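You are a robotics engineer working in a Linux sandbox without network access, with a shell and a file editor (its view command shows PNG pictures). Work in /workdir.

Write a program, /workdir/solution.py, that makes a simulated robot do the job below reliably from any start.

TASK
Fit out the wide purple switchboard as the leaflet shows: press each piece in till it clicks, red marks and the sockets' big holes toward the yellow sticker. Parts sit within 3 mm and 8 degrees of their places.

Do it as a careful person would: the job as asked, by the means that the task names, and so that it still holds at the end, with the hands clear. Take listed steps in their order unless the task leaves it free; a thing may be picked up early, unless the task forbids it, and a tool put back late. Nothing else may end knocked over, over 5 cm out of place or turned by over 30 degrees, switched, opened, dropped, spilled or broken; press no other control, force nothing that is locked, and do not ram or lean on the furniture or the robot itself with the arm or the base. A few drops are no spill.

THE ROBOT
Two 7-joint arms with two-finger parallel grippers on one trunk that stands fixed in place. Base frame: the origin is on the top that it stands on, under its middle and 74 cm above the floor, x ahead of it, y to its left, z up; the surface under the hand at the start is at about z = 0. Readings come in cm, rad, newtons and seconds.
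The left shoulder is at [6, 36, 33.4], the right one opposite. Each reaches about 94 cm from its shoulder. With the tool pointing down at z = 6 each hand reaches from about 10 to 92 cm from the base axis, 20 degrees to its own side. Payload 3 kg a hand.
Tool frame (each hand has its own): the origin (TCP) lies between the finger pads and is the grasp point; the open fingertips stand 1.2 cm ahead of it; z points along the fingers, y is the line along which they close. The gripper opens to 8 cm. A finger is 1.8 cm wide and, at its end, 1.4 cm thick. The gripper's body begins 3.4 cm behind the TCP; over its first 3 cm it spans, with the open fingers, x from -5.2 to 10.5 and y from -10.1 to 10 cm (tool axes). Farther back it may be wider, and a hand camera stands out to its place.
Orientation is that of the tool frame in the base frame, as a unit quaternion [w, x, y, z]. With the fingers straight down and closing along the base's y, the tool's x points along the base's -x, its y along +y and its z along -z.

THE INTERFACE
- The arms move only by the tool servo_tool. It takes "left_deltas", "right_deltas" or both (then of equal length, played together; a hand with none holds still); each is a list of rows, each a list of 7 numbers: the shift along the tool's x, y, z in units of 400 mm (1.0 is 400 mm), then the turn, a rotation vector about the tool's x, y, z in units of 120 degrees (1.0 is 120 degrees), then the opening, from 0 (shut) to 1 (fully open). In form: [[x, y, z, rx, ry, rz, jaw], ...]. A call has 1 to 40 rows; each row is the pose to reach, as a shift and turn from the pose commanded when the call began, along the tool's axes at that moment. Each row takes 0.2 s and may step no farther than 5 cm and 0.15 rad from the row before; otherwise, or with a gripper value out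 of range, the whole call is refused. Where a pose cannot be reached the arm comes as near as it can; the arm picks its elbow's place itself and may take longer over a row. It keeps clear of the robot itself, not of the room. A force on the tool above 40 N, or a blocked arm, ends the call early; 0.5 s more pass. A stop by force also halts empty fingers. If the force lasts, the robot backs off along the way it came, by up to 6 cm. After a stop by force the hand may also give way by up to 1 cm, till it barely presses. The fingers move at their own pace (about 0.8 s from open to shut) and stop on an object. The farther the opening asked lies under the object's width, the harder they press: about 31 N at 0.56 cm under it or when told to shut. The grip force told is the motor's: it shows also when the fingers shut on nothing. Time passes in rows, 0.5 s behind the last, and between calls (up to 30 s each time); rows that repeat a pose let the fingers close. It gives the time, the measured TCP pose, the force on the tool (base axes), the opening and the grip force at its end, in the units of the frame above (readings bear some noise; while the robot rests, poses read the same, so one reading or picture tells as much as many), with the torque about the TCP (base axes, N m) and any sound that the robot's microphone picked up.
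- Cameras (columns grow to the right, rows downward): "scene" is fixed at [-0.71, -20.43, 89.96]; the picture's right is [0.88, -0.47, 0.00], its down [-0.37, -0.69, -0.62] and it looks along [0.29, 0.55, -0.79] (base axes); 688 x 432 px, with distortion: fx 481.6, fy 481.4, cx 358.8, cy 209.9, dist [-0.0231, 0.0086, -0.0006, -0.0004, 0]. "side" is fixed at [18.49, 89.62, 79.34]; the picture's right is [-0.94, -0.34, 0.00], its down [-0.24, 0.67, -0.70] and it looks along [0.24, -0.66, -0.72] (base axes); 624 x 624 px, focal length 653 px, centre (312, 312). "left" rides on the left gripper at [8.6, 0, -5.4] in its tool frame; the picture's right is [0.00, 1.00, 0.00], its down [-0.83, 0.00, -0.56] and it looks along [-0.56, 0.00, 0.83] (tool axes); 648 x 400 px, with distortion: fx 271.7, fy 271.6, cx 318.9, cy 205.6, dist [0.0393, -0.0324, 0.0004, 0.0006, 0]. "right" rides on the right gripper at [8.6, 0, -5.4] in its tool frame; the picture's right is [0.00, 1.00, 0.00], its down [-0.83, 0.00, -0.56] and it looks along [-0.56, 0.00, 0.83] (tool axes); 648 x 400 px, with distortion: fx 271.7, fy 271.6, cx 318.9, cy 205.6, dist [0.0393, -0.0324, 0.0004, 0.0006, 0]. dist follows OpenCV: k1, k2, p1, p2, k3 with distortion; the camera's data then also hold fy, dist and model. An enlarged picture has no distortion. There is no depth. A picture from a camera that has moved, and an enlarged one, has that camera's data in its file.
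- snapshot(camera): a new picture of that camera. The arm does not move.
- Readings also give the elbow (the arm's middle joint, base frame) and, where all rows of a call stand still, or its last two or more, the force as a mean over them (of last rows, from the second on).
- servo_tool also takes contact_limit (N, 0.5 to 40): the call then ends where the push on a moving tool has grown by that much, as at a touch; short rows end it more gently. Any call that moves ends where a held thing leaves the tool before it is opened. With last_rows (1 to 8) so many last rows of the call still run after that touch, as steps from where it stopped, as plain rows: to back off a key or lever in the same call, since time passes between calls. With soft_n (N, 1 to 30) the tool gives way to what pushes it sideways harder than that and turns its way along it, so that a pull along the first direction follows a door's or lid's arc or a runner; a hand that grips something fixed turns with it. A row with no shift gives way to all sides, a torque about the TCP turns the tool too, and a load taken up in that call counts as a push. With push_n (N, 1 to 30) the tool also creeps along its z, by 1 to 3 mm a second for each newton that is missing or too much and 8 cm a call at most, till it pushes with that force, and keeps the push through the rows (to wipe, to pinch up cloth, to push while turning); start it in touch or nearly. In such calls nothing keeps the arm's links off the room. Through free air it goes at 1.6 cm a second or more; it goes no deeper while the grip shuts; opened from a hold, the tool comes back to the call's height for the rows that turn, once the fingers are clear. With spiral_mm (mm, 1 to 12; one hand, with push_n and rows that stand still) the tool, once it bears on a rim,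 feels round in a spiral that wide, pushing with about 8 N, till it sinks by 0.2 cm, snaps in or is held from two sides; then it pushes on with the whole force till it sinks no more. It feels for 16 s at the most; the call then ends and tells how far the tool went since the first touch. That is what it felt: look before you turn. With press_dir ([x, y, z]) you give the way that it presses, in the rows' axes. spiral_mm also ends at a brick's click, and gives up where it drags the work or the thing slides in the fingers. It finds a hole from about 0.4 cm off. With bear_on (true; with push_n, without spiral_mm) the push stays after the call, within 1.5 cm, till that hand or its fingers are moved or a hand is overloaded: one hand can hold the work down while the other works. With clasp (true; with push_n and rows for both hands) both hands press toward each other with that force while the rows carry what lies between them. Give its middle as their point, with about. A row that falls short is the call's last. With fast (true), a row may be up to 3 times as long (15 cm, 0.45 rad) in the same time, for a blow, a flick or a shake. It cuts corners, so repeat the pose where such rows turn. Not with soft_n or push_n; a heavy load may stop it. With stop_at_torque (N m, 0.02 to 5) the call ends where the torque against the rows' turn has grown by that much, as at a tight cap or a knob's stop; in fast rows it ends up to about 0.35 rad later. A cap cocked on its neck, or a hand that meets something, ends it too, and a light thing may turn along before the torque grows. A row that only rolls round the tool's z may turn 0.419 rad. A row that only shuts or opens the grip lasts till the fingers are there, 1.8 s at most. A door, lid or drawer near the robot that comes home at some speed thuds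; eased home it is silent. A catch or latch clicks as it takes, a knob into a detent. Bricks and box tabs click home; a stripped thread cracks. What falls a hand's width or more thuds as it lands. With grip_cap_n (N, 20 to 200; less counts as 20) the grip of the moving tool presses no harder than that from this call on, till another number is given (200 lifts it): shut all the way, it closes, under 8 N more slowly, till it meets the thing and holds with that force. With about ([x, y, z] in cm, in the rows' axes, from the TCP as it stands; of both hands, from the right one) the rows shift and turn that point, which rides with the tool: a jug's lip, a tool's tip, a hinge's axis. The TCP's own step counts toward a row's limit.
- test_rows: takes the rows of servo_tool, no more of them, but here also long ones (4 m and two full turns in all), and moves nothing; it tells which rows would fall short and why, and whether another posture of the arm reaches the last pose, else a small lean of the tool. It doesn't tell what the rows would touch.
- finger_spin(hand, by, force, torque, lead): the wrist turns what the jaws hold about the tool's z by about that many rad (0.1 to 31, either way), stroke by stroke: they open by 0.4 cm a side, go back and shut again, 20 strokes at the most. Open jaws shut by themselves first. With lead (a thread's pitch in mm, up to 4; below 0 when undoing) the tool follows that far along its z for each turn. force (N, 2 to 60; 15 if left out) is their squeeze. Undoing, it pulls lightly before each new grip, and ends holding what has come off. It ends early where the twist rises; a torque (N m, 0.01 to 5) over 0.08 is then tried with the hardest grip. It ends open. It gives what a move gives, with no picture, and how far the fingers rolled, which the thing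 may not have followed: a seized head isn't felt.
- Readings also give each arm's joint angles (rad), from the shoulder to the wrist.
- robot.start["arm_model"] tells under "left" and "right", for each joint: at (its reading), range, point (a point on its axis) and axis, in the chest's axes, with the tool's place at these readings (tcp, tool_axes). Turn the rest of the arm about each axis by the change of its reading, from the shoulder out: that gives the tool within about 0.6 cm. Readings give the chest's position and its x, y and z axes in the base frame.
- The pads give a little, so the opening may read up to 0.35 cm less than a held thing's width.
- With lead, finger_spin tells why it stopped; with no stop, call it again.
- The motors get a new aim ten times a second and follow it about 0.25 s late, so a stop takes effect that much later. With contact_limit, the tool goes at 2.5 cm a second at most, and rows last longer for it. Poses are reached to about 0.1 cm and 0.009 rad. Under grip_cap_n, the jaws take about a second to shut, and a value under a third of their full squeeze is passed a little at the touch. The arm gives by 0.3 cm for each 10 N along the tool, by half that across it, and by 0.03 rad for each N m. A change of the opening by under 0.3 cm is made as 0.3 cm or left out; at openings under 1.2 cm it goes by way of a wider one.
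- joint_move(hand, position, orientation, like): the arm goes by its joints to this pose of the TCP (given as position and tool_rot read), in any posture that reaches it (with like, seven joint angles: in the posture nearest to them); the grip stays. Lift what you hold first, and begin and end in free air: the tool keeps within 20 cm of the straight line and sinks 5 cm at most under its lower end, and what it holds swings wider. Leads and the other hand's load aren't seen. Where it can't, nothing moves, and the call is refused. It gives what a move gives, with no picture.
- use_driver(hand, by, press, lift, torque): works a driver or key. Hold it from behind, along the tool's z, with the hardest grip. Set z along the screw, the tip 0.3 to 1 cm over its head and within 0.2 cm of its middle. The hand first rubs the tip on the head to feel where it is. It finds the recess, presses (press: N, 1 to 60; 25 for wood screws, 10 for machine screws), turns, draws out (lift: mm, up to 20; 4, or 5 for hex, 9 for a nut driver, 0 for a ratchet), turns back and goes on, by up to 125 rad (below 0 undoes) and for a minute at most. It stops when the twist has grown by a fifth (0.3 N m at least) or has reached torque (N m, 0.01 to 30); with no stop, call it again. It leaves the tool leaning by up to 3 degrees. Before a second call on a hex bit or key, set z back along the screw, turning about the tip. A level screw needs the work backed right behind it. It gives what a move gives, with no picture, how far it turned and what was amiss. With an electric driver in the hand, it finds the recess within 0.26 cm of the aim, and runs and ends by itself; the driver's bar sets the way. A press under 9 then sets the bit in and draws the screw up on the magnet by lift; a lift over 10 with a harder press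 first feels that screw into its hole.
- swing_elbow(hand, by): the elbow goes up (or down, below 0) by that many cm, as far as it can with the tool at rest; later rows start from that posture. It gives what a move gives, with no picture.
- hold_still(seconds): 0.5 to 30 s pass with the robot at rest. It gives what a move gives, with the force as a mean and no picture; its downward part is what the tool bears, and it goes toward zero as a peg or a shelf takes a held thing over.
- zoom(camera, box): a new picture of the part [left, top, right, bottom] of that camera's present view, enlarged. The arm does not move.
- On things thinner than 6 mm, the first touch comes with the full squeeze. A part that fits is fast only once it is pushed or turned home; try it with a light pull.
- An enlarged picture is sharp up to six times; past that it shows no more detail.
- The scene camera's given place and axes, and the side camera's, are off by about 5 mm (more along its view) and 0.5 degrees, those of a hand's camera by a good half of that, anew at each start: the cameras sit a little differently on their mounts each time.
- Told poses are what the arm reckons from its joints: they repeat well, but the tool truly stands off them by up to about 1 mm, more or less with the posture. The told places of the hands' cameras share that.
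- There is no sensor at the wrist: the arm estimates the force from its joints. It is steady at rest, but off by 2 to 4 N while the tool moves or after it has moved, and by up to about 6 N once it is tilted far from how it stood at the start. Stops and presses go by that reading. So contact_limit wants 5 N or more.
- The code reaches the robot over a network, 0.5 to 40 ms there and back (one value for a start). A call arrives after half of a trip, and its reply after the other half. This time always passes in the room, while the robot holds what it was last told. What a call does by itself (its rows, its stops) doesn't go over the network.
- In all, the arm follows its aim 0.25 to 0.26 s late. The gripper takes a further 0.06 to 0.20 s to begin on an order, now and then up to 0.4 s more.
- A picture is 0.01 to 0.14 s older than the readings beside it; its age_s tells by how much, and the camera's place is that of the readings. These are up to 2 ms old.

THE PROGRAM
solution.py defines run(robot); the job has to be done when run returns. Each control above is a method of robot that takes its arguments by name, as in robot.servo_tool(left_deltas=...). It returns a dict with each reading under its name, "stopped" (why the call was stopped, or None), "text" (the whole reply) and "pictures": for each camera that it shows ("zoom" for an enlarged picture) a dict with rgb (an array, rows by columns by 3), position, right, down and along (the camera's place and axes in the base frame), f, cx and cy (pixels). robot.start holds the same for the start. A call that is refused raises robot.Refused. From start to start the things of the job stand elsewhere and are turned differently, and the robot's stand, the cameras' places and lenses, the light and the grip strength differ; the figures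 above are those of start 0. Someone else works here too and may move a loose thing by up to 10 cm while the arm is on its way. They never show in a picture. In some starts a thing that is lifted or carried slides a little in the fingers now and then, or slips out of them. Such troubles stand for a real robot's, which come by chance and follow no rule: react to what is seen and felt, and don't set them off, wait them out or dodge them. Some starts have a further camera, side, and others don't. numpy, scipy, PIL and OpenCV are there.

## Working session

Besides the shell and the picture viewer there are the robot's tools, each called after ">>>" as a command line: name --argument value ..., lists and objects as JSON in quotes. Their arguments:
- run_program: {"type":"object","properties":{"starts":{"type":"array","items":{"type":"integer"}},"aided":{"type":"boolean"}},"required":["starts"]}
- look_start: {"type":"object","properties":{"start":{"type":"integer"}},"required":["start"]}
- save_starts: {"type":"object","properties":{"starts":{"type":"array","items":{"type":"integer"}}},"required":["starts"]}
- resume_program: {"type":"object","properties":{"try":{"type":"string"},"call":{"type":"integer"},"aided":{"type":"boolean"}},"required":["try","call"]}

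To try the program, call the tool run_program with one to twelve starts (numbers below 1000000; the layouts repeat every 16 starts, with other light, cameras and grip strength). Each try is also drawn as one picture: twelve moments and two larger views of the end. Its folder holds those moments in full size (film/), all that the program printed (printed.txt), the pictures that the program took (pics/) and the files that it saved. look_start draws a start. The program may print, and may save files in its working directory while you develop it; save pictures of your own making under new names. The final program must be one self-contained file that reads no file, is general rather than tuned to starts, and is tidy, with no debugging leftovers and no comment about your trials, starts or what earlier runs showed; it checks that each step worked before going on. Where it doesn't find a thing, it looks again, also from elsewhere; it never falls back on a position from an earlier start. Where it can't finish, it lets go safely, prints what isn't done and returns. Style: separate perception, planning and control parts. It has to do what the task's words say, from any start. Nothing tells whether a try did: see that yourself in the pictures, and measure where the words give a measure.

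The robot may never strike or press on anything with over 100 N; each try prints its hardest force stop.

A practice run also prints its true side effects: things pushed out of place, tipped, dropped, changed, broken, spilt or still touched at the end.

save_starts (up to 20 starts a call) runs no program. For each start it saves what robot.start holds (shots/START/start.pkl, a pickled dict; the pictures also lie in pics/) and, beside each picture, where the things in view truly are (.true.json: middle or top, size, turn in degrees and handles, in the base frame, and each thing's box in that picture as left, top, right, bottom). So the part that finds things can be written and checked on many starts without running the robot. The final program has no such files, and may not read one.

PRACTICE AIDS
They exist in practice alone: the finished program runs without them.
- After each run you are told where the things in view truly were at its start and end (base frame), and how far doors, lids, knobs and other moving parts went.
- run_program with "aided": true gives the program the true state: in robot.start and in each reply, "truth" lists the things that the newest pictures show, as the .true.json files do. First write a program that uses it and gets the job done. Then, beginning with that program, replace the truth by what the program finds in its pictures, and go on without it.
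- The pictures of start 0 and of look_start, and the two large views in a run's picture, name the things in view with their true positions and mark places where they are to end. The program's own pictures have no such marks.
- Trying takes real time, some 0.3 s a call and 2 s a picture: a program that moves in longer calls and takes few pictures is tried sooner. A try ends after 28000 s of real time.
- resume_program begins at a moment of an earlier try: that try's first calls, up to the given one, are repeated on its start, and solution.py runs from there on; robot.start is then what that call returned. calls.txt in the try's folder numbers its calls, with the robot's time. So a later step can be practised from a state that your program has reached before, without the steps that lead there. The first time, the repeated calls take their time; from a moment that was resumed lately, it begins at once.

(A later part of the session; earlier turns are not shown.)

```bash
cd /workdir; cat src/i_job.py
```

```text
# ======================================================================================================
# Control: the job
# ======================================================================================================

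VIEWPOINTS = np.array([(32, -6, 52), (32, 42, 52), (43, 18, 50), (43, 54, 50), (43, -18, 50), (22, 14, 50),
                       (22, 58, 52), (22, -16, 52)], float)
CLEARANCE = 0.5       # between a part and the rim while it is lined up
PROBES = ((0, 0), (0, 0), (0.13, 0), (-0.13, 0), (0, 0.13), (0, -0.13), (0.26, 0), (-0.26, 0))
PRESSES = (28, 33, 37)
ATTEMPTS = 10         # setbacks in a row after which the job is given up


class Job:
    def __init__(self, robot):
        self.robot = robot
        self.hands = {name: Hand(robot, name) for name in OTHER}
        self.world = World()
        self.planner = Planner(robot.start, self.world)
        self.working = "right"
        self.surveys = 0

    def postures(self):
        return {name: hand.posture for name, hand in self.hands.items()}

    # ---- Getting about

    def travel(self, hand, goal, transfer=None):
        """Brings the arm to the posture; transfer is that of the part it holds."""
        held = (transfer.part.kind, transfer.grasp.held) if transfer else ()
        room = self.planner.room(hand.name, self.hands[OTHER[hand.name]].posture, [transfer.part] if transfer else ())
        for refusals in range(5):
            if abs(hand.posture - goal).max() < 0.12:
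                return
            paths = room.paths(hand.posture, goal, bulk_of(hand.opening, *held))
            path = next(itertools.islice(paths, refusals, None), None)
            if path is None:
                break
            with contextlib.suppress(self.robot.Refused):
                for posture in path:
                    hand.jump(posture, room.chain.forward(posture)[0][0])
                return
        raise Setback(f"the {hand.name} arm finds no free way")

    def take_up_position(self, name, posture, idle):
        self.travel(self.hands[OTHER[name]], idle)
        self.travel(self.hands[name], posture)
        self.working = name
        return self.hands[name]

    def rise(self):
        """Lifts both hands from where they start to above everything on the top."""
        for hand in self.hands.values():
            lifted = raised(hand.tool, 3)
            hand.jaw = FULL_OPENING
            hand.move(lifted, pose(np.clip(lifted[:3, 3], (-np.inf, -np.inf, 42), (48, np.inf, np.inf)), lifted[:3, :3]))
            hand.calibrate()

    # ---- Looking

    def look_down_from(self, point):
        """Views of the top and the fingers in them, or None if no hand gets there."""
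        viewpoint = self.planner.viewpoint(point, self.postures())
        if viewpoint is None:
            return None
        hand = self.take_up_position(*viewpoint)
        if hand.jaw < FULL_OPENING:
            hand.set_opening(FULL_OPENING)
        if not hand.calibrated:
            hand.calibrate()
        return hand.look_all_over(), hand.fingers()

    def look_round(self, point):
        """Close views of the point from above and from three sides."""
        inward = unit((WORK_MIDDLE - point) * (1, 1, 0))
        eyes = (point + aside * inward + height * Z for aside, height in ((0, 23), (6, 24), (0, 32), (12, 27), (12, 38)))
        viewpoint = first(self.planner.viewpoint(eye, self.postures()) for eye in eyes)
        if viewpoint is None:
            return []
        hand, views = self.take_up_position(*viewpoint), []
        room, middle = self.planner.room(hand.name, viewpoint[2]), hand.tool
        hand.jaw = FULL_OPENING
        for shift in np.array([(0, 0, 0), (-4, 8, 0), (-4, -8, 0), (8, 0, 0)]):
            tool = pose(middle[:3, :3] @ CAMERA[:3, :3] @ rot(2, -np.pi / 2) @ shift) @ middle
            if (room.hand_gap([between(middle, tool, 0.5), tool], bulk_of(FULL_OPENING)) > 1.5
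                    and room.best_posture([middle, tool], hand.posture)[1] < np.inf):
                with contextlib.suppress(Setback):
                    hand.play(hand.way(middle, tool) + [tool])
                views.append(hand.look(point + grid((-5.5, 5.5), (-5.5, 5.5), [0])))
        return views

    def overviews(self):
        """Looks down from one point after another. Once the board and the leaflets are found, it yields
        each time the new views with the things that hide some of them, and all that it has seen."""
        sights, told = [], 0
        self.surveys += 1
        for point in VIEWPOINTS + 2 * (self.surveys > 1) * rot(2, 2.4 * self.surveys)[:, 0]:
            with contextlib.suppress(Setback):
                sights += filter(None, [self.look_down_from(point)])
            if len(sights) > max(told, 1) and (told or self.find_large_things(sights)):
                things = self.planner.fixed_things() + self.world.large_things()
                yield [(views, [fingers] + things) for views, fingers in sights[told:]], sights
                told = len(sights)
        if not told:
            raise Lost("the switchboard and its leaflet are not to be seen")

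    def survey(self):
        """Finds the board, the leaflets and the loose parts, from as many points as that takes."""
        world, parts = self.world, []
        for new, sights in self.overviews():
            parts += [part for views, screens in new for part in find_parts(views, screens)]
            world.loose = likeliest(parts, [place.kind for place in world.open_places()])
            world.clutter = find_clutter(sights, self.planner.fixed_things(), world)
            if not world.missing_kinds() and all(part.score > SURE for part in world.loose):
                return

    def search(self):
        """Checks that the things are where they were, and looks for the parts that are not."""
        world, leads, examined = self.world, [], []
        for new, sights in self.overviews():
            if len(new) == len(sights):
                for part in list(world.loose):
                    if part.stray or has_gone(part, new):
                        world.lose(part, part.middle)
                leads = [Part(BLANK, pose(point), 0.45) for point in world.last_seen]
            if world.missing_kinds():
                leads += [lead for views, screens in new for lead in find_leads(views, screens + world.small_things(), world)]
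            for lead in sorted(leads, key=lambda lead: -lead.score):
                fresh = all(np.linalg.norm((lead.middle - point)[:2]) > 2 for point in examined)
                if world.missing_kinds() and fresh and len(examined) < 2 * len(sights) and lead.score > 0.15:
                    examined.append(lead.middle)
                    self.examine(lead.middle)
            if not world.missing_kinds():
                world.last_seen = []
                return

    def examine(self, point):
        """Looks closely for a missing part near the point, whichever way it lies, and notes it."""
        world, views = self.world, []
        with contextlib.suppress(Setback):
            views = self.look_round(point)
        if len(views) > 1:
            parts = [part_astray(kind, point, views, world) for kind in world.missing_kinds()]
            parts = [part for part in parts if part.score > 0.55 and not is_known(part, world)]
            world.loose += sorted(parts, key=lambda part: part.score)[-1:]

    def find_large_things(self, sights):
        fits = [find_board(views, self.world.fitted, [fingers]) for views, fingers in sights]
        board = max(filter(None, fits), key=lambda fit: fit.seen, default=None)
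        leaflets = find_leaflets(sights)
        if board and leaflets:
            self.world.board, self.world.leaflets = on_the_top(board.frame), leaflets
        return bool(board and leaflets)

    def review(self, hand, part):
        """Looks closely at the part and what lies round it, and notes where they are."""
        world = self.world
        views = [hand.look(part.kind.bounds(part.frame, 5))]
        screens = [hand.fingers(), *world.large_things()]
        if part.stray:
            fit = refine(part.kind.contour, part.frame, views, (0.2, 0.2, 0.1, 0.03, 0.03, 0.05), (0.4, 0.25, 0.15, 0.1),
                         screens, slack=0.08)
            moved = apart(fit.frame, part.frame)[0] > 0.3
            seen = Part(part.kind, fit.frame if moved else part.frame, fit.support if fit.seen else 1)
        else:
            seen = part_near(part.kind, part.frame, views, 2, 20 * DEG, screens)
        if seen.kind is not part.kind or seen.score < 0.4 and (part.stray or seen.outline < 0.6):
            world.lose(part, part.middle)
            raise Lost(f"the {part.kind.name} is not where it was")
        part.frame = seen.frame
        for other in world.loose:
            if other is not part and not other.stray and views[0].shows(other.frame[:3, 3]):
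                seen = part_near(other.kind, other.frame, views, 1, 0, screens)
                if seen.kind is other.kind and seen.score > LIKELY:
                    other.frame = seen.frame

    def sight_board(self, view, screens):
        """Finds the board in a view of most of it."""
        for reach, swing in ((1.5, 2 * DEG), (11, 20 * DEG)):
            fit = board_near(on_the_top(self.world.board), self.world.fitted, [view], reach, swing, screens)
            if fit.support > 0.65 and fit.seen > 60:
                self.world.board = fit.frame
                return
        raise Lost("the switchboard is not where it was")

    def track_board(self, view, screens):
        fit = board_tracked(self.world.board, self.world.fitted, view, screens)
        if fit.support < 0.5 or fit.seen < 20:
            raise Lost("the switchboard is not where it was")
        self.world.board = fit.frame

    def sight_held(self, hand, kind, hold, around):
        """How the part sits in the fingers, from a picture that also takes in these points, with that picture."""
        view = hand.look(np.r_[kind.bounds(hand.tool @ hold, 1), around])
        fit = part_in_hand(kind, hold, view, hand.opening)
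        if fit.support < 0.45:
            raise Setback(f"the {kind.name} does not sit in the fingers as it should")
        return inverse(hand.tool) @ fit.frame, view, [hand.fingers(), (fit.frame, kind.shape.boxes)]

    # ---- Moving a part

    def come_in(self, hand, stop, end, limit=GENTLE):
        """Goes from above the stop to the pose end. Tells whether the hand met something."""
        hand.way_out = [stop.hover, stop.above]
        if hand.feel_toward(stop.above, stop.hover, limit=GENTLE, step=0.5):
            raise Lost(f"something is in the way of the {hand.name} hand")
        return hand.feel_toward(end, limit=limit, step=0.3)

    def approach(self, transfer):
        """Goes to above the part. Gives the transfer as it stands after a close look."""
        hand, part = self.take_up_position(transfer.name, transfer.pick.posture, transfer.idle), transfer.part
        self.review(hand, part)
        transfer = self.planner.renewed(transfer, hand.posture)
        if transfer is None:
            raise Setback(f"the {part.kind.name} has to be taken in another way")
        if abs(hand.posture - transfer.pick.posture).max() > 0.6:
            self.travel(hand, transfer.pick.posture)
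        return transfer

    def take(self, hand, transfer):
        pick, grasp, part = transfer.pick, transfer.grasp, transfer.part
        hand.set_opening(pick.opening)
        if self.come_in(hand, pick, pick.tool):
            raise Lost(f"the fingers met something beside the {part.kind.name}")
        if not hand.is_at(pick.tool):
            raise Setback(f"the {hand.name} hand does not reach the {part.kind.name}")
        hand.set_opening(0)
        if not grasp.width - 0.45 < hand.opening < grasp.span + 0.25:
            hand.set_opening(pick.opening)
            raise Lost(f"the fingers did not close on the {part.kind.name}")
        hand.withdraw()

    def set_down(self, hand, transfer):
        """Puts the held part on the top. If it lay astray, a look tells how it has come to rest."""
        drop, part = transfer.drop, transfer.part
        self.travel(hand, drop.posture, transfer)
        self.come_in(hand, drop, raised(drop.tool, -0.1), limit=7)
        if hand.tool[2, 3] > drop.tool[2, 3] + 1:
            self.world.clutter = np.vstack([self.world.clutter, transfer.target[:3, 3]])
            raise Lost("the spot for the part is not bare")
        hand.set_opening(drop.opening)
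        hand.withdraw()
        stray, part.frame = part.stray, transfer.target
        if stray:
            self.world.lose(part, part.middle)
            self.examine(part.middle)

    def bring_to_board(self, hand, transfer):
        """Carries the part to above its place. Gives the transfer for the board as found, and the hold."""
        kind, hold = transfer.part.kind, transfer.grasp.held
        for _ in range(3):
            self.travel(hand, transfer.drop.posture, transfer)
            planned = self.world.board
            hold, view, screens = self.sight_held(hand, kind, hold, carry(planned, grid((-14, 14), (-8, 8), [0])))
            self.sight_board(view, screens)
            if np.all(np.less(apart(planned, self.world.board), (1.5, 4 * DEG))):
                return transfer, hold
            transfer = self.planner.onward(transfer)
            if transfer is None:
                break
        raise Lost("the switchboard has moved")

    def set_in(self, hand, transfer, hold):
        """Lines the part up with its place and lowers it into it."""
        kind = transfer.part.kind

        def tool_for(height, offset=(0, 0)):
            tool = self.world.board @ raised(transfer.target, height) @ inverse(hold)
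            return tool @ pose((*offset, 0))

        stop = replace(transfer.drop, hover=tool_for(kind.sink + HOVER))
        if self.come_in(hand, stop, tool_for(kind.sink + CLEARANCE + 0.2)):
            raise Lost(f"the {kind.name} met something above its place")
        offsets = list(PROBES)
        for _ in range(2 * len(PROBES)):
            hold, view, screens = self.sight_held(hand, kind, hold, self.round_about(transfer.place))
            self.track_board(view, screens)
            lined_up = tool_for(kind.sink + CLEARANCE, offsets[0])
            if not hand.is_at(lined_up, 0.45, 2.5 * DEG):
                hand.feel_toward(lined_up, limit=GENTLE, step=0.3)
                continue
            entry = self.planner.entry_depth(transfer, hold)
            entered = tool_for(kind.sink - entry, offsets.pop(0))
            met = hand.feel_toward(lined_up, lined_up, entered, limit=7, step=0.12)
            if met and hand.tool[2, 3] < tool_for(kind.sink - 0.2)[2, 3]:
                met = hand.feel_toward(entered, limit=14, step=0.08)
            if not met or hand.tool[2, 3] < tool_for(kind.sink - min(entry - 0.1, 0.6))[2, 3]:
                return
            if not offsets:
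                break
            hand.move(raised(hand.tool, lined_up[2, 3] - hand.tool[2, 3]))
        raise Setback(f"the {kind.name} does not go into its place")

    def round_about(self, place):
        return carry(self.world.board, grid((-6, 6), (-6, 6), [0]) + (*place.point[:2], 0))

    def height_in_place(self, hand, transfer):
        """How far above its seat the part stands in its place."""
        kind, seat = transfer.part.kind, self.world.board @ transfer.target
        view = hand.look(self.round_about(transfer.place))
        self.track_board(view, [hand.fingers(), (raised(seat, 0.3), kind.shape.boxes)])
        seat = self.world.board @ transfer.target
        fit = part_in_place(kind, seat, view, [hand.fingers(), *self.world.large_things()])
        if fit.support < 0.45 or not stands_in(kind, seat, fit.frame):
            raise Lost(f"the {kind.name} does not stand in its place")
        error = inverse(seat) @ fit.frame
        return error[2, 3] + max(tilt_of(error) - 3 * DEG, 0) * max(kind.size) / 2

    def press_home(self, hand, transfer):
        """Presses on the part in its place with the fingertips till it clicks."""
        kind, turn = transfer.part.kind, inverse(transfer.grasp.held)[:3, :3]
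        fingertip = pose((-0.8 * np.sign(transfer.grasp.pitch), 0, TIP))

        def tool_for(height):
            return self.world.board @ transfer.target @ pose(Z * (kind.crown + height), turn) @ inverse(fingertip)

        height = self.height_in_place(hand, transfer)
        for force in PRESSES:
            hand.set_opening(kind.straddle)
            hand.feel_toward(tool_for(height + 1), tool_for(height + 0.25), limit=GENTLE, step=0.4)
            hand.feel_toward(tool_for(-1.2 - force / 30), limit=force, step=0.08)
            clicked = "snap" in hand.heard or "click" in hand.heard
            hand.jaw = transfer.drop.opening
            hand.move(tool_for(2.3))
            before, height = height, self.height_in_place(hand, transfer)
            if height < 0.06 or clicked and height < min(0.2, before):
                self.world.loose.remove(transfer.part)
                self.world.fitted.append(transfer.place)
                return
        raise Setback(f"the {kind.name} does not click home")

    def fit(self, hand, transfer):
        """Brings the held part to its place, lets it go there and presses it home."""
        transfer, hold = self.bring_to_board(hand, transfer)
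        self.set_in(hand, transfer, hold)
        hand.set_opening(transfer.drop.opening)
        hand.move(raised(hand.tool, 1.8))
        self.press_home(hand, transfer)

    def fit_as_it_stands(self, hand, transfer):
        self.planner.pressed.append(transfer.place)
        self.take_up_position(transfer.name, transfer.drop.posture, transfer.idle)
        hand.set_opening(transfer.drop.opening)
        view = hand.look(carry(self.world.board, grid((-14, 14), (-8, 8), [0])))
        self.sight_board(view, [hand.fingers(), *self.world.small_things()])
        self.come_in(hand, transfer.drop, raised(transfer.drop.tool, 1.5))
        self.press_home(hand, transfer)

    def carry_out(self, transfer):
        hand, stop, touched = self.hands[transfer.name], transfer.pick or transfer.drop, not transfer.pick
        try:
            if transfer.pick:
                transfer, touched = self.approach(transfer), True
                self.take(hand, transfer)
                stop = transfer.drop
                (self.fit if transfer.place else self.set_down)(hand, transfer)
            else:
                self.fit_as_it_stands(hand, transfer)
            hand.withdraw()
        except Setback as setback:
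            if not isinstance(setback, Slipped):
                self.planner.failures.append((transfer.name, stop.tool))
            if touched:
                self.free_hand(hand, transfer)
            raise

    def free_hand(self, hand, transfer):
        """Backs out of whatever the hand was doing and puts down what it holds."""
        for _ in range(3):
            if not hand.holds():
                break
            with contextlib.suppress(Setback):
                hand.withdraw()
                way = self.planner.aside(transfer)
                if way:
                    return self.set_down(hand, way)
        if hand.holds():
            with contextlib.suppress(Setback):
                hand.lower_and_let_go()
        self.world.lose(transfer.part, self.resting_point(hand.tool[:3, 3]))
        with contextlib.suppress(Setback):
            hand.withdraw()

    def resting_point(self, point):
        """Where a part that is let go at the point comes down."""
        aboard = (abs(carry(inverse(self.world.board), point)[:2]) < np.divide(BOARD_SIZE[:2], 2)).all()
        return np.r_[point[:2], 1 + BOARD_SIZE[2] * aboard]

    # ---- The whole

    def do_step(self, step):
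        """Fills the places of one step of the leaflet."""
        setbacks, moves, unsure = 0, 0, False
        while places := [place for place in step if place not in self.world.fitted]:
            fitted = len(self.world.fitted)
            try:
                if unsure or self.world.missing_kinds() and self.world.last_seen:
                    self.search()
                transfer = self.planner.next_transfer(places, self.postures(), self.working)
                if transfer is None:
                    raise Lost(f"no {places[0].kind.name} is to be seen where it can be taken")
                self.carry_out(transfer)
                unsure = False
            except Setback as setback:
                print(f"Setback: {setback}.")
                setbacks, unsure = setbacks + 1, isinstance(setback, Lost)
            setbacks, moves = (0, 0) if len(self.world.fitted) > fitted else (setbacks, moves + 1)
            if setbacks == ATTEMPTS or moves == 3 * ATTEMPTS:
                raise Setback(f"the {places[0].kind.name} cannot be brought to its place")

    def do(self):
        self.rise()
        self.survey()
        for step in LEAFLET_STEPS:
            self.do_step(step)

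    def clear_hands(self):
        for name, hand in self.hands.items():
            with contextlib.suppress(Setback):
                hand.withdraw()
                self.travel(hand, self.planner.idle_posture(name))


def run(robot):
    job = Job(robot)
    try:
        job.do()
    except (Setback, robot.Refused) as trouble:
        print(f"Stopping: {trouble}.")
    job.clear_hands()
    missing = [place.kind.name for place in job.world.open_places()]
    print("Not fitted: " + ", ".join(missing) + "." if missing else "All parts are fitted.")
```

View /tmp/m.png

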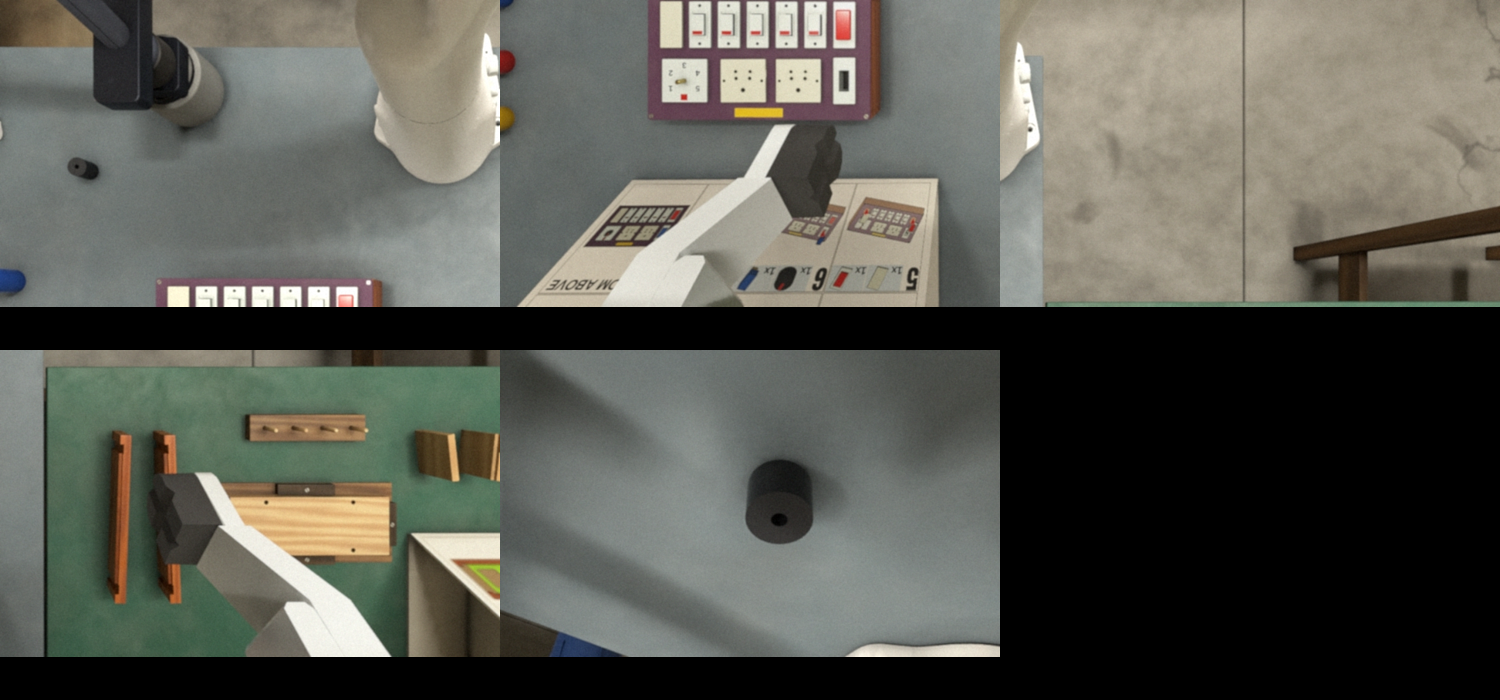

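```bash
cd /workdir; cat src/b_shapes.py src/c_world.py
```

```text
# ======================================================================================================
# The shapes of the things
# ======================================================================================================

# A tint weighs red, green and blue so that a surface scores higher than what usually lies around it.
PALE = np.array([-0.2, 1.0, -0.1])
DARK = np.array([-0.3, -0.4, -0.3])
RED = np.array([1.0, -1.0, 0.0])
BLUE = np.array([-1.0, 0.0, 1.0])
PURPLE = np.array([0.3, -1.0, 0.8])
YELLOW = np.array([0.5, 0.5, -1.0])


class Shape:
    """A rigid thing as boxes, which hide and block, and as samples along the edges that a picture shows."""

    def __init__(self):
        self.boxes = np.zeros((0, 2, 3))
        self.edges = np.zeros((0, 19))

    def edge(self, point, along, faces, tint, radius=0.0, printed=False, weight=1.0):
        """One sample: faces are the normals of the two faces that meet there, radius is their rounding."""
        row = np.r_[point, along, faces[0], faces[1], tint, radius, printed, weight, len(self.boxes)]
        self.edges = np.vstack([self.edges, row])

    def line(self, start, end, faces, tint, step=0.25, **kind):
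        start, end = np.asarray(start, float), np.asarray(end, float)
        count = max(2, int(np.linalg.norm(end - start) / step))
        for share in (np.arange(count) + 0.5) / count:
            self.edge(start + share * (end - start), unit(end - start), faces, tint, **kind)
        return self

    def solid(self, centre, size):
        self.boxes = np.concatenate([self.boxes, [[centre, np.divide(size, 2)]]])
        return self

    def add(self, other, shift):
        edges = other.edges.copy()
        edges[:, :3] += shift
        edges[:, -1] += len(self.boxes)
        self.edges = np.vstack([self.edges, edges])
        self.boxes = np.concatenate([self.boxes, other.boxes + [shift, (0, 0, 0)]])
        return self

    def only(self, keep):
        """The same thing with some of its edges."""
        shape = Shape()
        shape.boxes, shape.edges = self.boxes, self.edges[keep]
        return shape

    def box(self, size, bottom, top, tint, radius=0.1, **kind):
        centre = Z * (bottom + top) / 2
        core = np.array([size[0], size[1], top - bottom]) / 2 - radius
        for axis, s, t in itertools.product(range(3), (-1, 1), (-1, 1)):
            along, one, other = np.roll(np.eye(3), -axis, axis=0)
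            middle = centre + core * (s * one + t * other)
            if core[axis] > 0.25:
                reach = (core[axis] - 0.05) * along
                self.line(middle - reach, middle + reach, (s * one, t * other), tint, radius=radius, **kind)
        return self.solid(centre, (size[0], size[1], top - bottom))

    def cylinder(self, radius, bottom, top, tint, rounding):
        rims = [(top - rounding, Z, rounding)] + [(0, -Z, 0)] * (bottom == 0)
        for (height, face, bevel), angle in itertools.product(rims, np.arange(0, 2 * np.pi, 0.18 / radius)):
            out, along = rot(2, angle).T[:2]
            self.edge((radius - bevel) * out + height * Z, along, (out, face), tint, bevel)
        for s, t in itertools.product((-1, 1), (-1, 1)):
            self.line(Z * (bottom + 0.1), Z * (top - 0.25), (s * X, t * Y), tint, step=0.15, radius=radius)
        return self.solid(Z * (bottom + top) / 2, (1.7 * radius, 1.7 * radius, top - bottom))

    def rectangle(self, centre, size, tint, hole=False, **kind):
        """A mark of this tint on a top face, or a hole in a face of this tint."""
        half = np.array([size[0], size[1], 0]) / 2
        for out in (X, Y, -X, -Y):
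            along = np.cross(Z, out)
            middle, reach = centre + half * out, 0.85 * half * along
            self.line(middle - reach, middle + reach, (-out if hole else out, Z), tint, printed=not hole, **kind)
        return self

    def bore(self, centre, radius):
        for angle in np.arange(8) * np.pi / 4:
            out, along = rot(2, angle).T[:2]
            self.edge(centre + radius * out, along, (out, Z), DARK, printed=True, weight=0.5)
        return self


PLATE = 0.35
NARROW, SQUARE = (2.7, 5.8), (5.6, 5.4)


def plated(size, top, body_tint=PALE):
    body = (2.2, 3.6) if size == NARROW else (3.8, 3.8)
    return Shape().box(body, 0, top - PLATE, body_tint).box(size, top - PLATE, top, PALE)


def socket_shape():
    shape = plated(SQUARE, 1.6).bore(np.array([0, 1.14, 1.6]), 0.28)
    for side, (x, y, radius) in itertools.product((-1, 1), ((0.86, -0.33, 0.22), (0.9, -1.18, 0.2), (2.37, 0, 0.18))):
        shape.bore(np.array([side * x, y, 1.6]), radius)
    return shape


def regulator_shape():
    shape = plated(SQUARE, 2.75, DARK).rectangle(np.array([0, 2.09, 2.76]), (0.84, 0.84), RED, step=0.15)
    return shape.cylinder(0.3, 2.75, 3.95, YELLOW, 0.1)


def holder_shape():
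    return plated(NARROW, 1.7).rectangle(Z * 1.7, (1.27, 2.67), PALE, hole=True)


def switch_shape():
    shape = plated(NARROW, 1.7).bore(np.array([0, 2.4, 1.7]), 0.195).bore(np.array([0, -2.4, 1.7]), 0.195)
    notched = (shape.edges[:, 2] < 0.2) & (abs(shape.edges[:, 4]) > 0.5) & (abs(abs(shape.edges[:, 1]) - 0.85) < 0.5)
    shape.edges = shape.edges[~notched]
    shape.rectangle(np.array([0, 1.04, 2.1]), (1.22, 0.46), RED, step=0.15)
    return shape.solid(Z * 1.9, (1.55, 2.7, 0.4))


def neon_shape():
    return plated(NARROW, 1.7).box((1.9, 3.8), 1.7, 2.2, RED, 0.2)


def knob_shape():
    shape = Shape().cylinder(1.3, 0, 1.8, DARK, 0.15)
    return shape.rectangle(np.array([0, 0.66, 1.81]), (0.4, 1.16), RED, step=0.1)


def fuse_shape():
    return Shape().box((1.2, 2.6), 0, 1.3, YELLOW, 0.05, weight=0.5).box((1.8, 3.6), 1.3, 2.7, BLUE, 0.2)


@dataclass(eq=False)
class Kind:
    """A kind of part. Its frame has the origin under its middle and y toward its mark."""
    name: str
    shape: Shape
    size: tuple        # of the face that the fingers hold
    top: float         # height of that face
    sink: float        # how far the part goes into its place
    marked: bool       # whether it has a right way round
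    straddle: float    # opening of the fingers that press it home
    crown: float       # height of what they press on
    grip: float        # height of the point that is held
    spots: dict        # points on its top, by their colour, that tell its kind and which way it lies

    def body(self):
        """Its shape without the marks, which are less exact than the outline."""
        return self.shape.only((self.shape.edges[:, 16] == 0) | (self is KNOB))

    def contour(self):
        """Every other sample of its outline, for searching. The glossy knob may show lighter than the ground."""
        shape = self.silhouette if self is KNOB else self.shape
        return shape.only(np.flatnonzero(shape.edges[:, 16] == 0)[::2])

    def silhouette(self):
        """The body as it shows against any background."""
        shape = self.body.only(np.arange(len(self.body.edges)))
        shape.edges[:, 12:15] *= shape.edges[:, 16:17]
        return shape

    def corners(self):
        """Points round the upper and lower faces of its boxes."""
        rim = grid((-1, 0, 1), (-1, 0, 1), (-1, 1))
        return np.concatenate([centre + rim * half for centre, half in self.shape.boxes])

    @property
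    def foot(self):
        """Size and height of where the fingers hold it from behind."""
        centre, half = self.shape.boxes[0]
        return (self.size if self is KNOB else tuple(2 * half[:2])), min(2 * centre[2] - 1.1, 1.0)

    @property
    def toppling(self):
        """The tilt beyond which it may fall over when it is let go."""
        return 0.65 * np.arctan(min(self.foot[0]) / (1.25 * self.top))

    def turns(self):
        """The turns under which its outline stays the same but its marks do not."""
        count = (12 if self is KNOB else 4 if self.size == SQUARE else 2) if self.marked else 1
        return [level((0, 0, 0), 2 * np.pi * i / count) for i in range(count)]

    def bounds(self, frame, margin=0.0):
        x, y = np.divide(self.size, 2) + margin
        return carry(frame, grid((-x, x), (-y, y), (0, self.crown)))


SOCKET = Kind("socket", socket_shape(), SQUARE, 1.6, 1.25, True, 1.6, 1.6, 1.35, {
    "dark": grid([0], [1.14], [1.6]).tolist() + grid((-0.88, 0.88), (-0.33, -1.18), [1.6]).tolist(),
    "pale": grid((-1.7, 1.7), (-1.9, 1.9), [1.6]).tolist() + grid([0], (-1.14, 0, 2.09), [1.6]).tolist()})
REGULATOR = Kind("regulator", regulator_shape(), SQUARE, 2.75, 2.4, True, 2.0, 2.75, 2.15, {
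    "red": [(0, 2.09, 2.76)], "pale": grid((-2.2, 2.2), (-2.1, 2.1), [2.75])})
PLATE_ENDS = grid((-0.75, 0.75), (-2.45, 2.45), [1.7]).tolist()
HOLDER = Kind("fuse holder", holder_shape(), NARROW, 1.7, 1.35, False, 2.6, 1.7, 1.52, {
    "dark": grid([0], (-0.5, 0, 0.5), [1.7]), "pale": PLATE_ENDS})
SWITCH = Kind("switch", switch_shape(), NARROW, 1.7, 1.35, True, 3.4, 1.7, 1.52, {
    "red": grid((-0.3, 0.3), [1.04], [2.1]), "pale": PLATE_ENDS + grid([0], (-0.9, 0), [2.1]).tolist()})
BLANK = Kind("blank", plated(NARROW, 1.7), NARROW, 1.7, 1.35, False, 1.6, 1.7, 1.52, {
    "pale": PLATE_ENDS + grid([0], span(2.4, 0.1), [1.7]).tolist() + grid(span(1, 0.1), [0], [1.7]).tolist()})
NEON = Kind("neon indicator", neon_shape(), NARROW, 1.7, 1.35, False, 0, 2.2, 1.52, {
    "red": grid(span(0.9, 0.1), [0], [2.15]), "pale": grid((-0.75, 0.75), (-2.6, 2.6), [1.7])})
KNOB = Kind("knob", knob_shape(), (2.6, 2.6), 1.8, 1.18, True, 0, 1.8, 1.25, {
    "red": grid([0], (0.45, 0.9), [1.81]), "grey": grid((-0.7, 0.7), (-0.4, 0.5), [1.8]).tolist() + [(0, -0.7, 1.8)]})
FUSE = Kind("fuse", fuse_shape(), (1.8, 3.6), 2.7, 1.3, False, 0, 2.7, 2.0, {
    "blue": grid((-0.4, 0.4), (-1.2, 0, 1.2), [2.7])})
KINDS = (SOCKET, REGULATOR, HOLDER, SWITCH, BLANK, NEON, KNOB, FUSE)

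# The board's frame has its origin in the middle of its top and y toward the sticker.
BOARD_SIZE = (28.0, 16.0, 5.0)
STICKER = np.array([0, 7.07, 0.0])


@dataclass(eq=False)
class Place:
    """Where a part belongs: the middle of its underside, in the board's frame."""
    kind: Kind
    point: tuple
    on: Kind = None    # the part that takes it, if not the board itself

    def targets(self):
        return [level(self.point, yaw) for yaw in ((0,) if self.kind.marked else (0, np.pi))]


LEAFLET_STEPS = [
    [Place(SOCKET, (-5.1, 3, -1.25)), Place(SOCKET, (1.8, 3, -1.25))],
    [Place(REGULATOR, (9.1, 3, -2.4)), Place(HOLDER, (-10.8, 3, -1.35))],
    [Place(SWITCH, (3.6 * i, -4, -1.35)) for i in range(-2, 3)],
    [Place(BLANK, (10.8, -4, -1.35)), Place(NEON, (-10.8, -4, -1.35))],
    [Place(KNOB, (9.1, 3, 0.37), REGULATOR), Place(FUSE, (-10.8, 3, -0.95), HOLDER)],
]
PLACES = [place for step in LEAFLET_STEPS for place in step]


def board_shape():
    shape = Shape().rectangle(STICKER, (6.02, 1.12), YELLOW, step=0.4)
    for place in PLACES:
        if place.on is None:
            size = (2.27, 3.67) if place.kind.size == NARROW else (3.87, 3.87)
            shape.rectangle(np.array([place.point[0], place.point[1], 0]), size, -PURPLE, step=0.3)
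    for out in (X, Y, -X, -Y):
        half, along = np.divide(BOARD_SIZE, 2), np.cross(Z, out)
        shape.line(half * out - (half - 1) * along, half * out + (half - 1) * along, (out, Z), PURPLE, step=0.6)
    return shape.solid(-Z * BOARD_SIZE[2] / 2, BOARD_SIZE)


BOARD = board_shape()


@functools.cache
def assembly(places):
    """The board with these places filled."""
    shape = Shape().add(BOARD, (0, 0, 0))
    for place in places:
        part = place.kind.shape
        shape.add(part.only(abs(part.edges[:, 2] - place.kind.top) < 0.11), place.point)
    return shape


# The leaflet leans back; its frame has the origin in the middle of its foot line and y up the sheet.
LEAFLET_SIZE, LEAFLET_SLOPE = (42.0, 32.8), 54 * DEG
LEAFLET = Shape().rectangle(Y * LEAFLET_SIZE[1] / 2, LEAFLET_SIZE, PALE, step=0.8)
LEAFLET.solid((0, LEAFLET_SIZE[1] / 2, -10), (*LEAFLET_SIZE, 20))

# The hand, in the tool's frame.
TIP, FULL_OPENING, CAMERA_SLANT = 1.3, 8.0, 34.23 * DEG
PAD_HALF, PAD_BACK, PAD_FRONT = 0.837, -0.508, 1.055
CAMERA = pose((8.62, 0, -5.42), rot(1, -CAMERA_SLANT) @ rot(2, np.pi / 2))


def pad_shape(opening):
    """Those edges of the fingers' black pads that the hand's camera sees."""
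    shape, half, back, front = Shape(), PAD_HALF, PAD_BACK, PAD_FRONT
    for side in (-1, 1):
        seam, heel, near, far = side * (opening / 2 + np.array([0.973, 0.827, 0.25, 0.65]))
        shape.line((half, seam, -0.4), (half, seam, 0.7), (side * Y, X), DARK, step=0.06, printed=True)
        shape.line((-0.7, heel, back), (0.7, heel, back), (side * Y, -Z), DARK, step=0.1, printed=True)
        shape.line((half, near, front), (half, far, front), (Z, X), DARK, step=0.04, printed=True)
        shape.line((-half, near, back), (-half, far, back), (-X, -Z), DARK, step=0.04, printed=True)
    return shape


def finger_boxes(opening):
    """Each finger as three boxes that grow thicker toward the hand."""
    rows = [(0.35, 1.8, 0.2, 1.5, 1.9), (-1.05, 2.0, 0.8, 1.95, 0.9), (-2.45, 2.1, 0.9, 2.5, 1.9)]
    return np.array([[(0, side * (opening + inner + outer) / 2, z), (width / 2, (outer - inner) / 2, length / 2)]
                     for side in (-1, 1) for z, width, inner, outer, length in rows])


HAND_BOXES = (Shape().solid((0, 0, -5), (4.2, 20.4, 3.2)).solid((0, 0, -8.6), (6.4, 20.8, 4.4))
              .solid((8.8, 0, -6.9), (3.6, 3.4, 4.4)).solid((5, 0, -9.5), (8, 3.6, 3))
              .solid((-3.9, 0, -5.9), (2.7, 3.4, 4.2)).boxes)


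def hand_boxes(opening):
    return np.concatenate([HAND_BOXES, finger_boxes(opening)])


# The arm stretched upward from its shoulder: the three spans between its joints, and balls that cover its links
# (link, x, y, z, radius). Link 0 is the foot. Round the foot and the wrist the robot keeps more room than they take.
UPPER_ARM, FOREARM, WRIST = np.array([[8.25, 0, 31.6], [-8.25, 0, 38.4], [-8.8, 0, 20.7]])
ARM_BALLS = np.array([
    (0, 0, 0, -30, 7.8), (0, 0, 0, -23.4, 8.9), (0, -8, 0, -29, 8.5),
    (1, 0, -8, 0, 5.8), (1, 0, -3, 0, 5.8), (1, 0, -2, -7, 5.8), (1, 0, 0, -12, 5.8), (1, 0, 0, -17, 5.8),
    (2, 0, 3, 0, 5.8), (2, 0, 8, 0, 5.8), (2, 0, 2, 7, 5.8), (2, 0, 0, 12, 5.8), (2, 0, 0, 17, 5.8),
    (3, 0, 0, 21.6, 5.8), (3, 2, 1, 26, 5.5), (3, 8.2, 6, 31.6, 6.3), (3, 8.2, 2, 31.6, 6.3),
    (4, 8.2, -2, 31.6, 6.3), (4, 8.2, -6, 31.6, 6.3), (4, 0, 0, 41.1, 5.8), (4, 2, -1, 37, 5.5),
    (5, 0, 0, 47, 5.8), (5, 0, 4.5, 52, 5), (5, 0, 8, 57, 3.7), (5, 0, 9, 62, 3.7), (5, 0, 5, 70, 5.6), (5, 0, 8, 70, 5.2),
    (6, 0, 0, 70, 8), (6, -8.8, 0, 66, 5.2), (6, -8.8, 0, 71, 5), (7, -8.8, 0, 77, 4.8)])
FOOT = Shape().solid((-3, 0, -21), (20, 14, 25)).boxes

# What stands fixed round the work: the top, the camera's mast, and the sides of the cell.
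FIXTURES = (Shape().solid((0, 0, -10), (400, 400, 20)).solid((0, 0, 2), (9, 9, 4)).solid((0, 0, 6), (5, 5, 6))
            .solid((-2.5, 0, 9.7), (19, 5.5, 2)).solid((-4.5, 0, 25), (11, 5, 30)).solid((-12, 0, 70), (16, 5, 60))
            .solid((-15, -10, 92), (36, 28, 10)).solid((0, -110, 50), (400, 100, 200))
            .solid((0, 145, 50), (400, 100, 200)).solid((-80, 0, 50), (100, 400, 200)).boxes)


@dataclass(eq=False)
class Part:
    kind: Kind
    frame: np.ndarray
    score: float = 1.0      # how well its outline and colours were seen
    outline: float = 1.0    # how well its outline alone was

    @property
    def stray(self):
        """Whether it lies any other way than upright on the top."""
        return tilt_of(self.frame) > 3 * DEG or abs(self.frame[2, 3]) > 0.3

    @property
    def middle(self):
        return carry(self.frame, Z * self.kind.crown / 2)

    def covers(self, point, margin):
        return (abs(carry(inverse(self.frame), point)[:2]) < np.divide(self.kind.size, 2) + margin).all()


def stands_in(kind, seat, frame):
    """Whether a part at the frame is in the place with this seat, upright and the right way round."""
    error = inverse(seat) @ frame
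    return (np.linalg.norm(error[:2, 3]) < 0.45 and error[2, 3] < kind.sink - 0.1
            and abs(yaw_of(error)) < 7 * DEG and tilt_of(error) < 16 * DEG)


@dataclass
class World:
    """What the program knows of the room."""
    board: np.ndarray = None
    leaflets: list = field(default_factory=list)
    loose: list = field(default_factory=list)
    fitted: list = field(default_factory=list)
    last_seen: list = field(default_factory=list)
    clutter: np.ndarray = field(default_factory=lambda: np.zeros((0, 3)))

    def open_places(self):
        return [place for place in PLACES if place not in self.fitted]

    def missing_kinds(self):
        """The kinds of which fewer parts are known than are still wanted."""
        wanted, known = [place.kind for place in self.open_places()], [part.kind for part in self.loose]
        return [kind for kind in KINDS if wanted.count(kind) > known.count(kind)]

    def lose(self, part, point):
        """Forgets where the part is, but for a point near which to look for it."""
        self.loose = [other for other in self.loose if other is not part]
        self.last_seen.append(point)

    def large_things(self):
        things = [(leaflet, LEAFLET.boxes) for leaflet in self.leaflets]
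        return things + ([(self.board, assembly(tuple(self.fitted)).boxes)] if self.board is not None else [])

    def small_things(self, without=()):
        return [(part.frame, part.kind.shape.boxes) for part in self.loose if part not in without]
```

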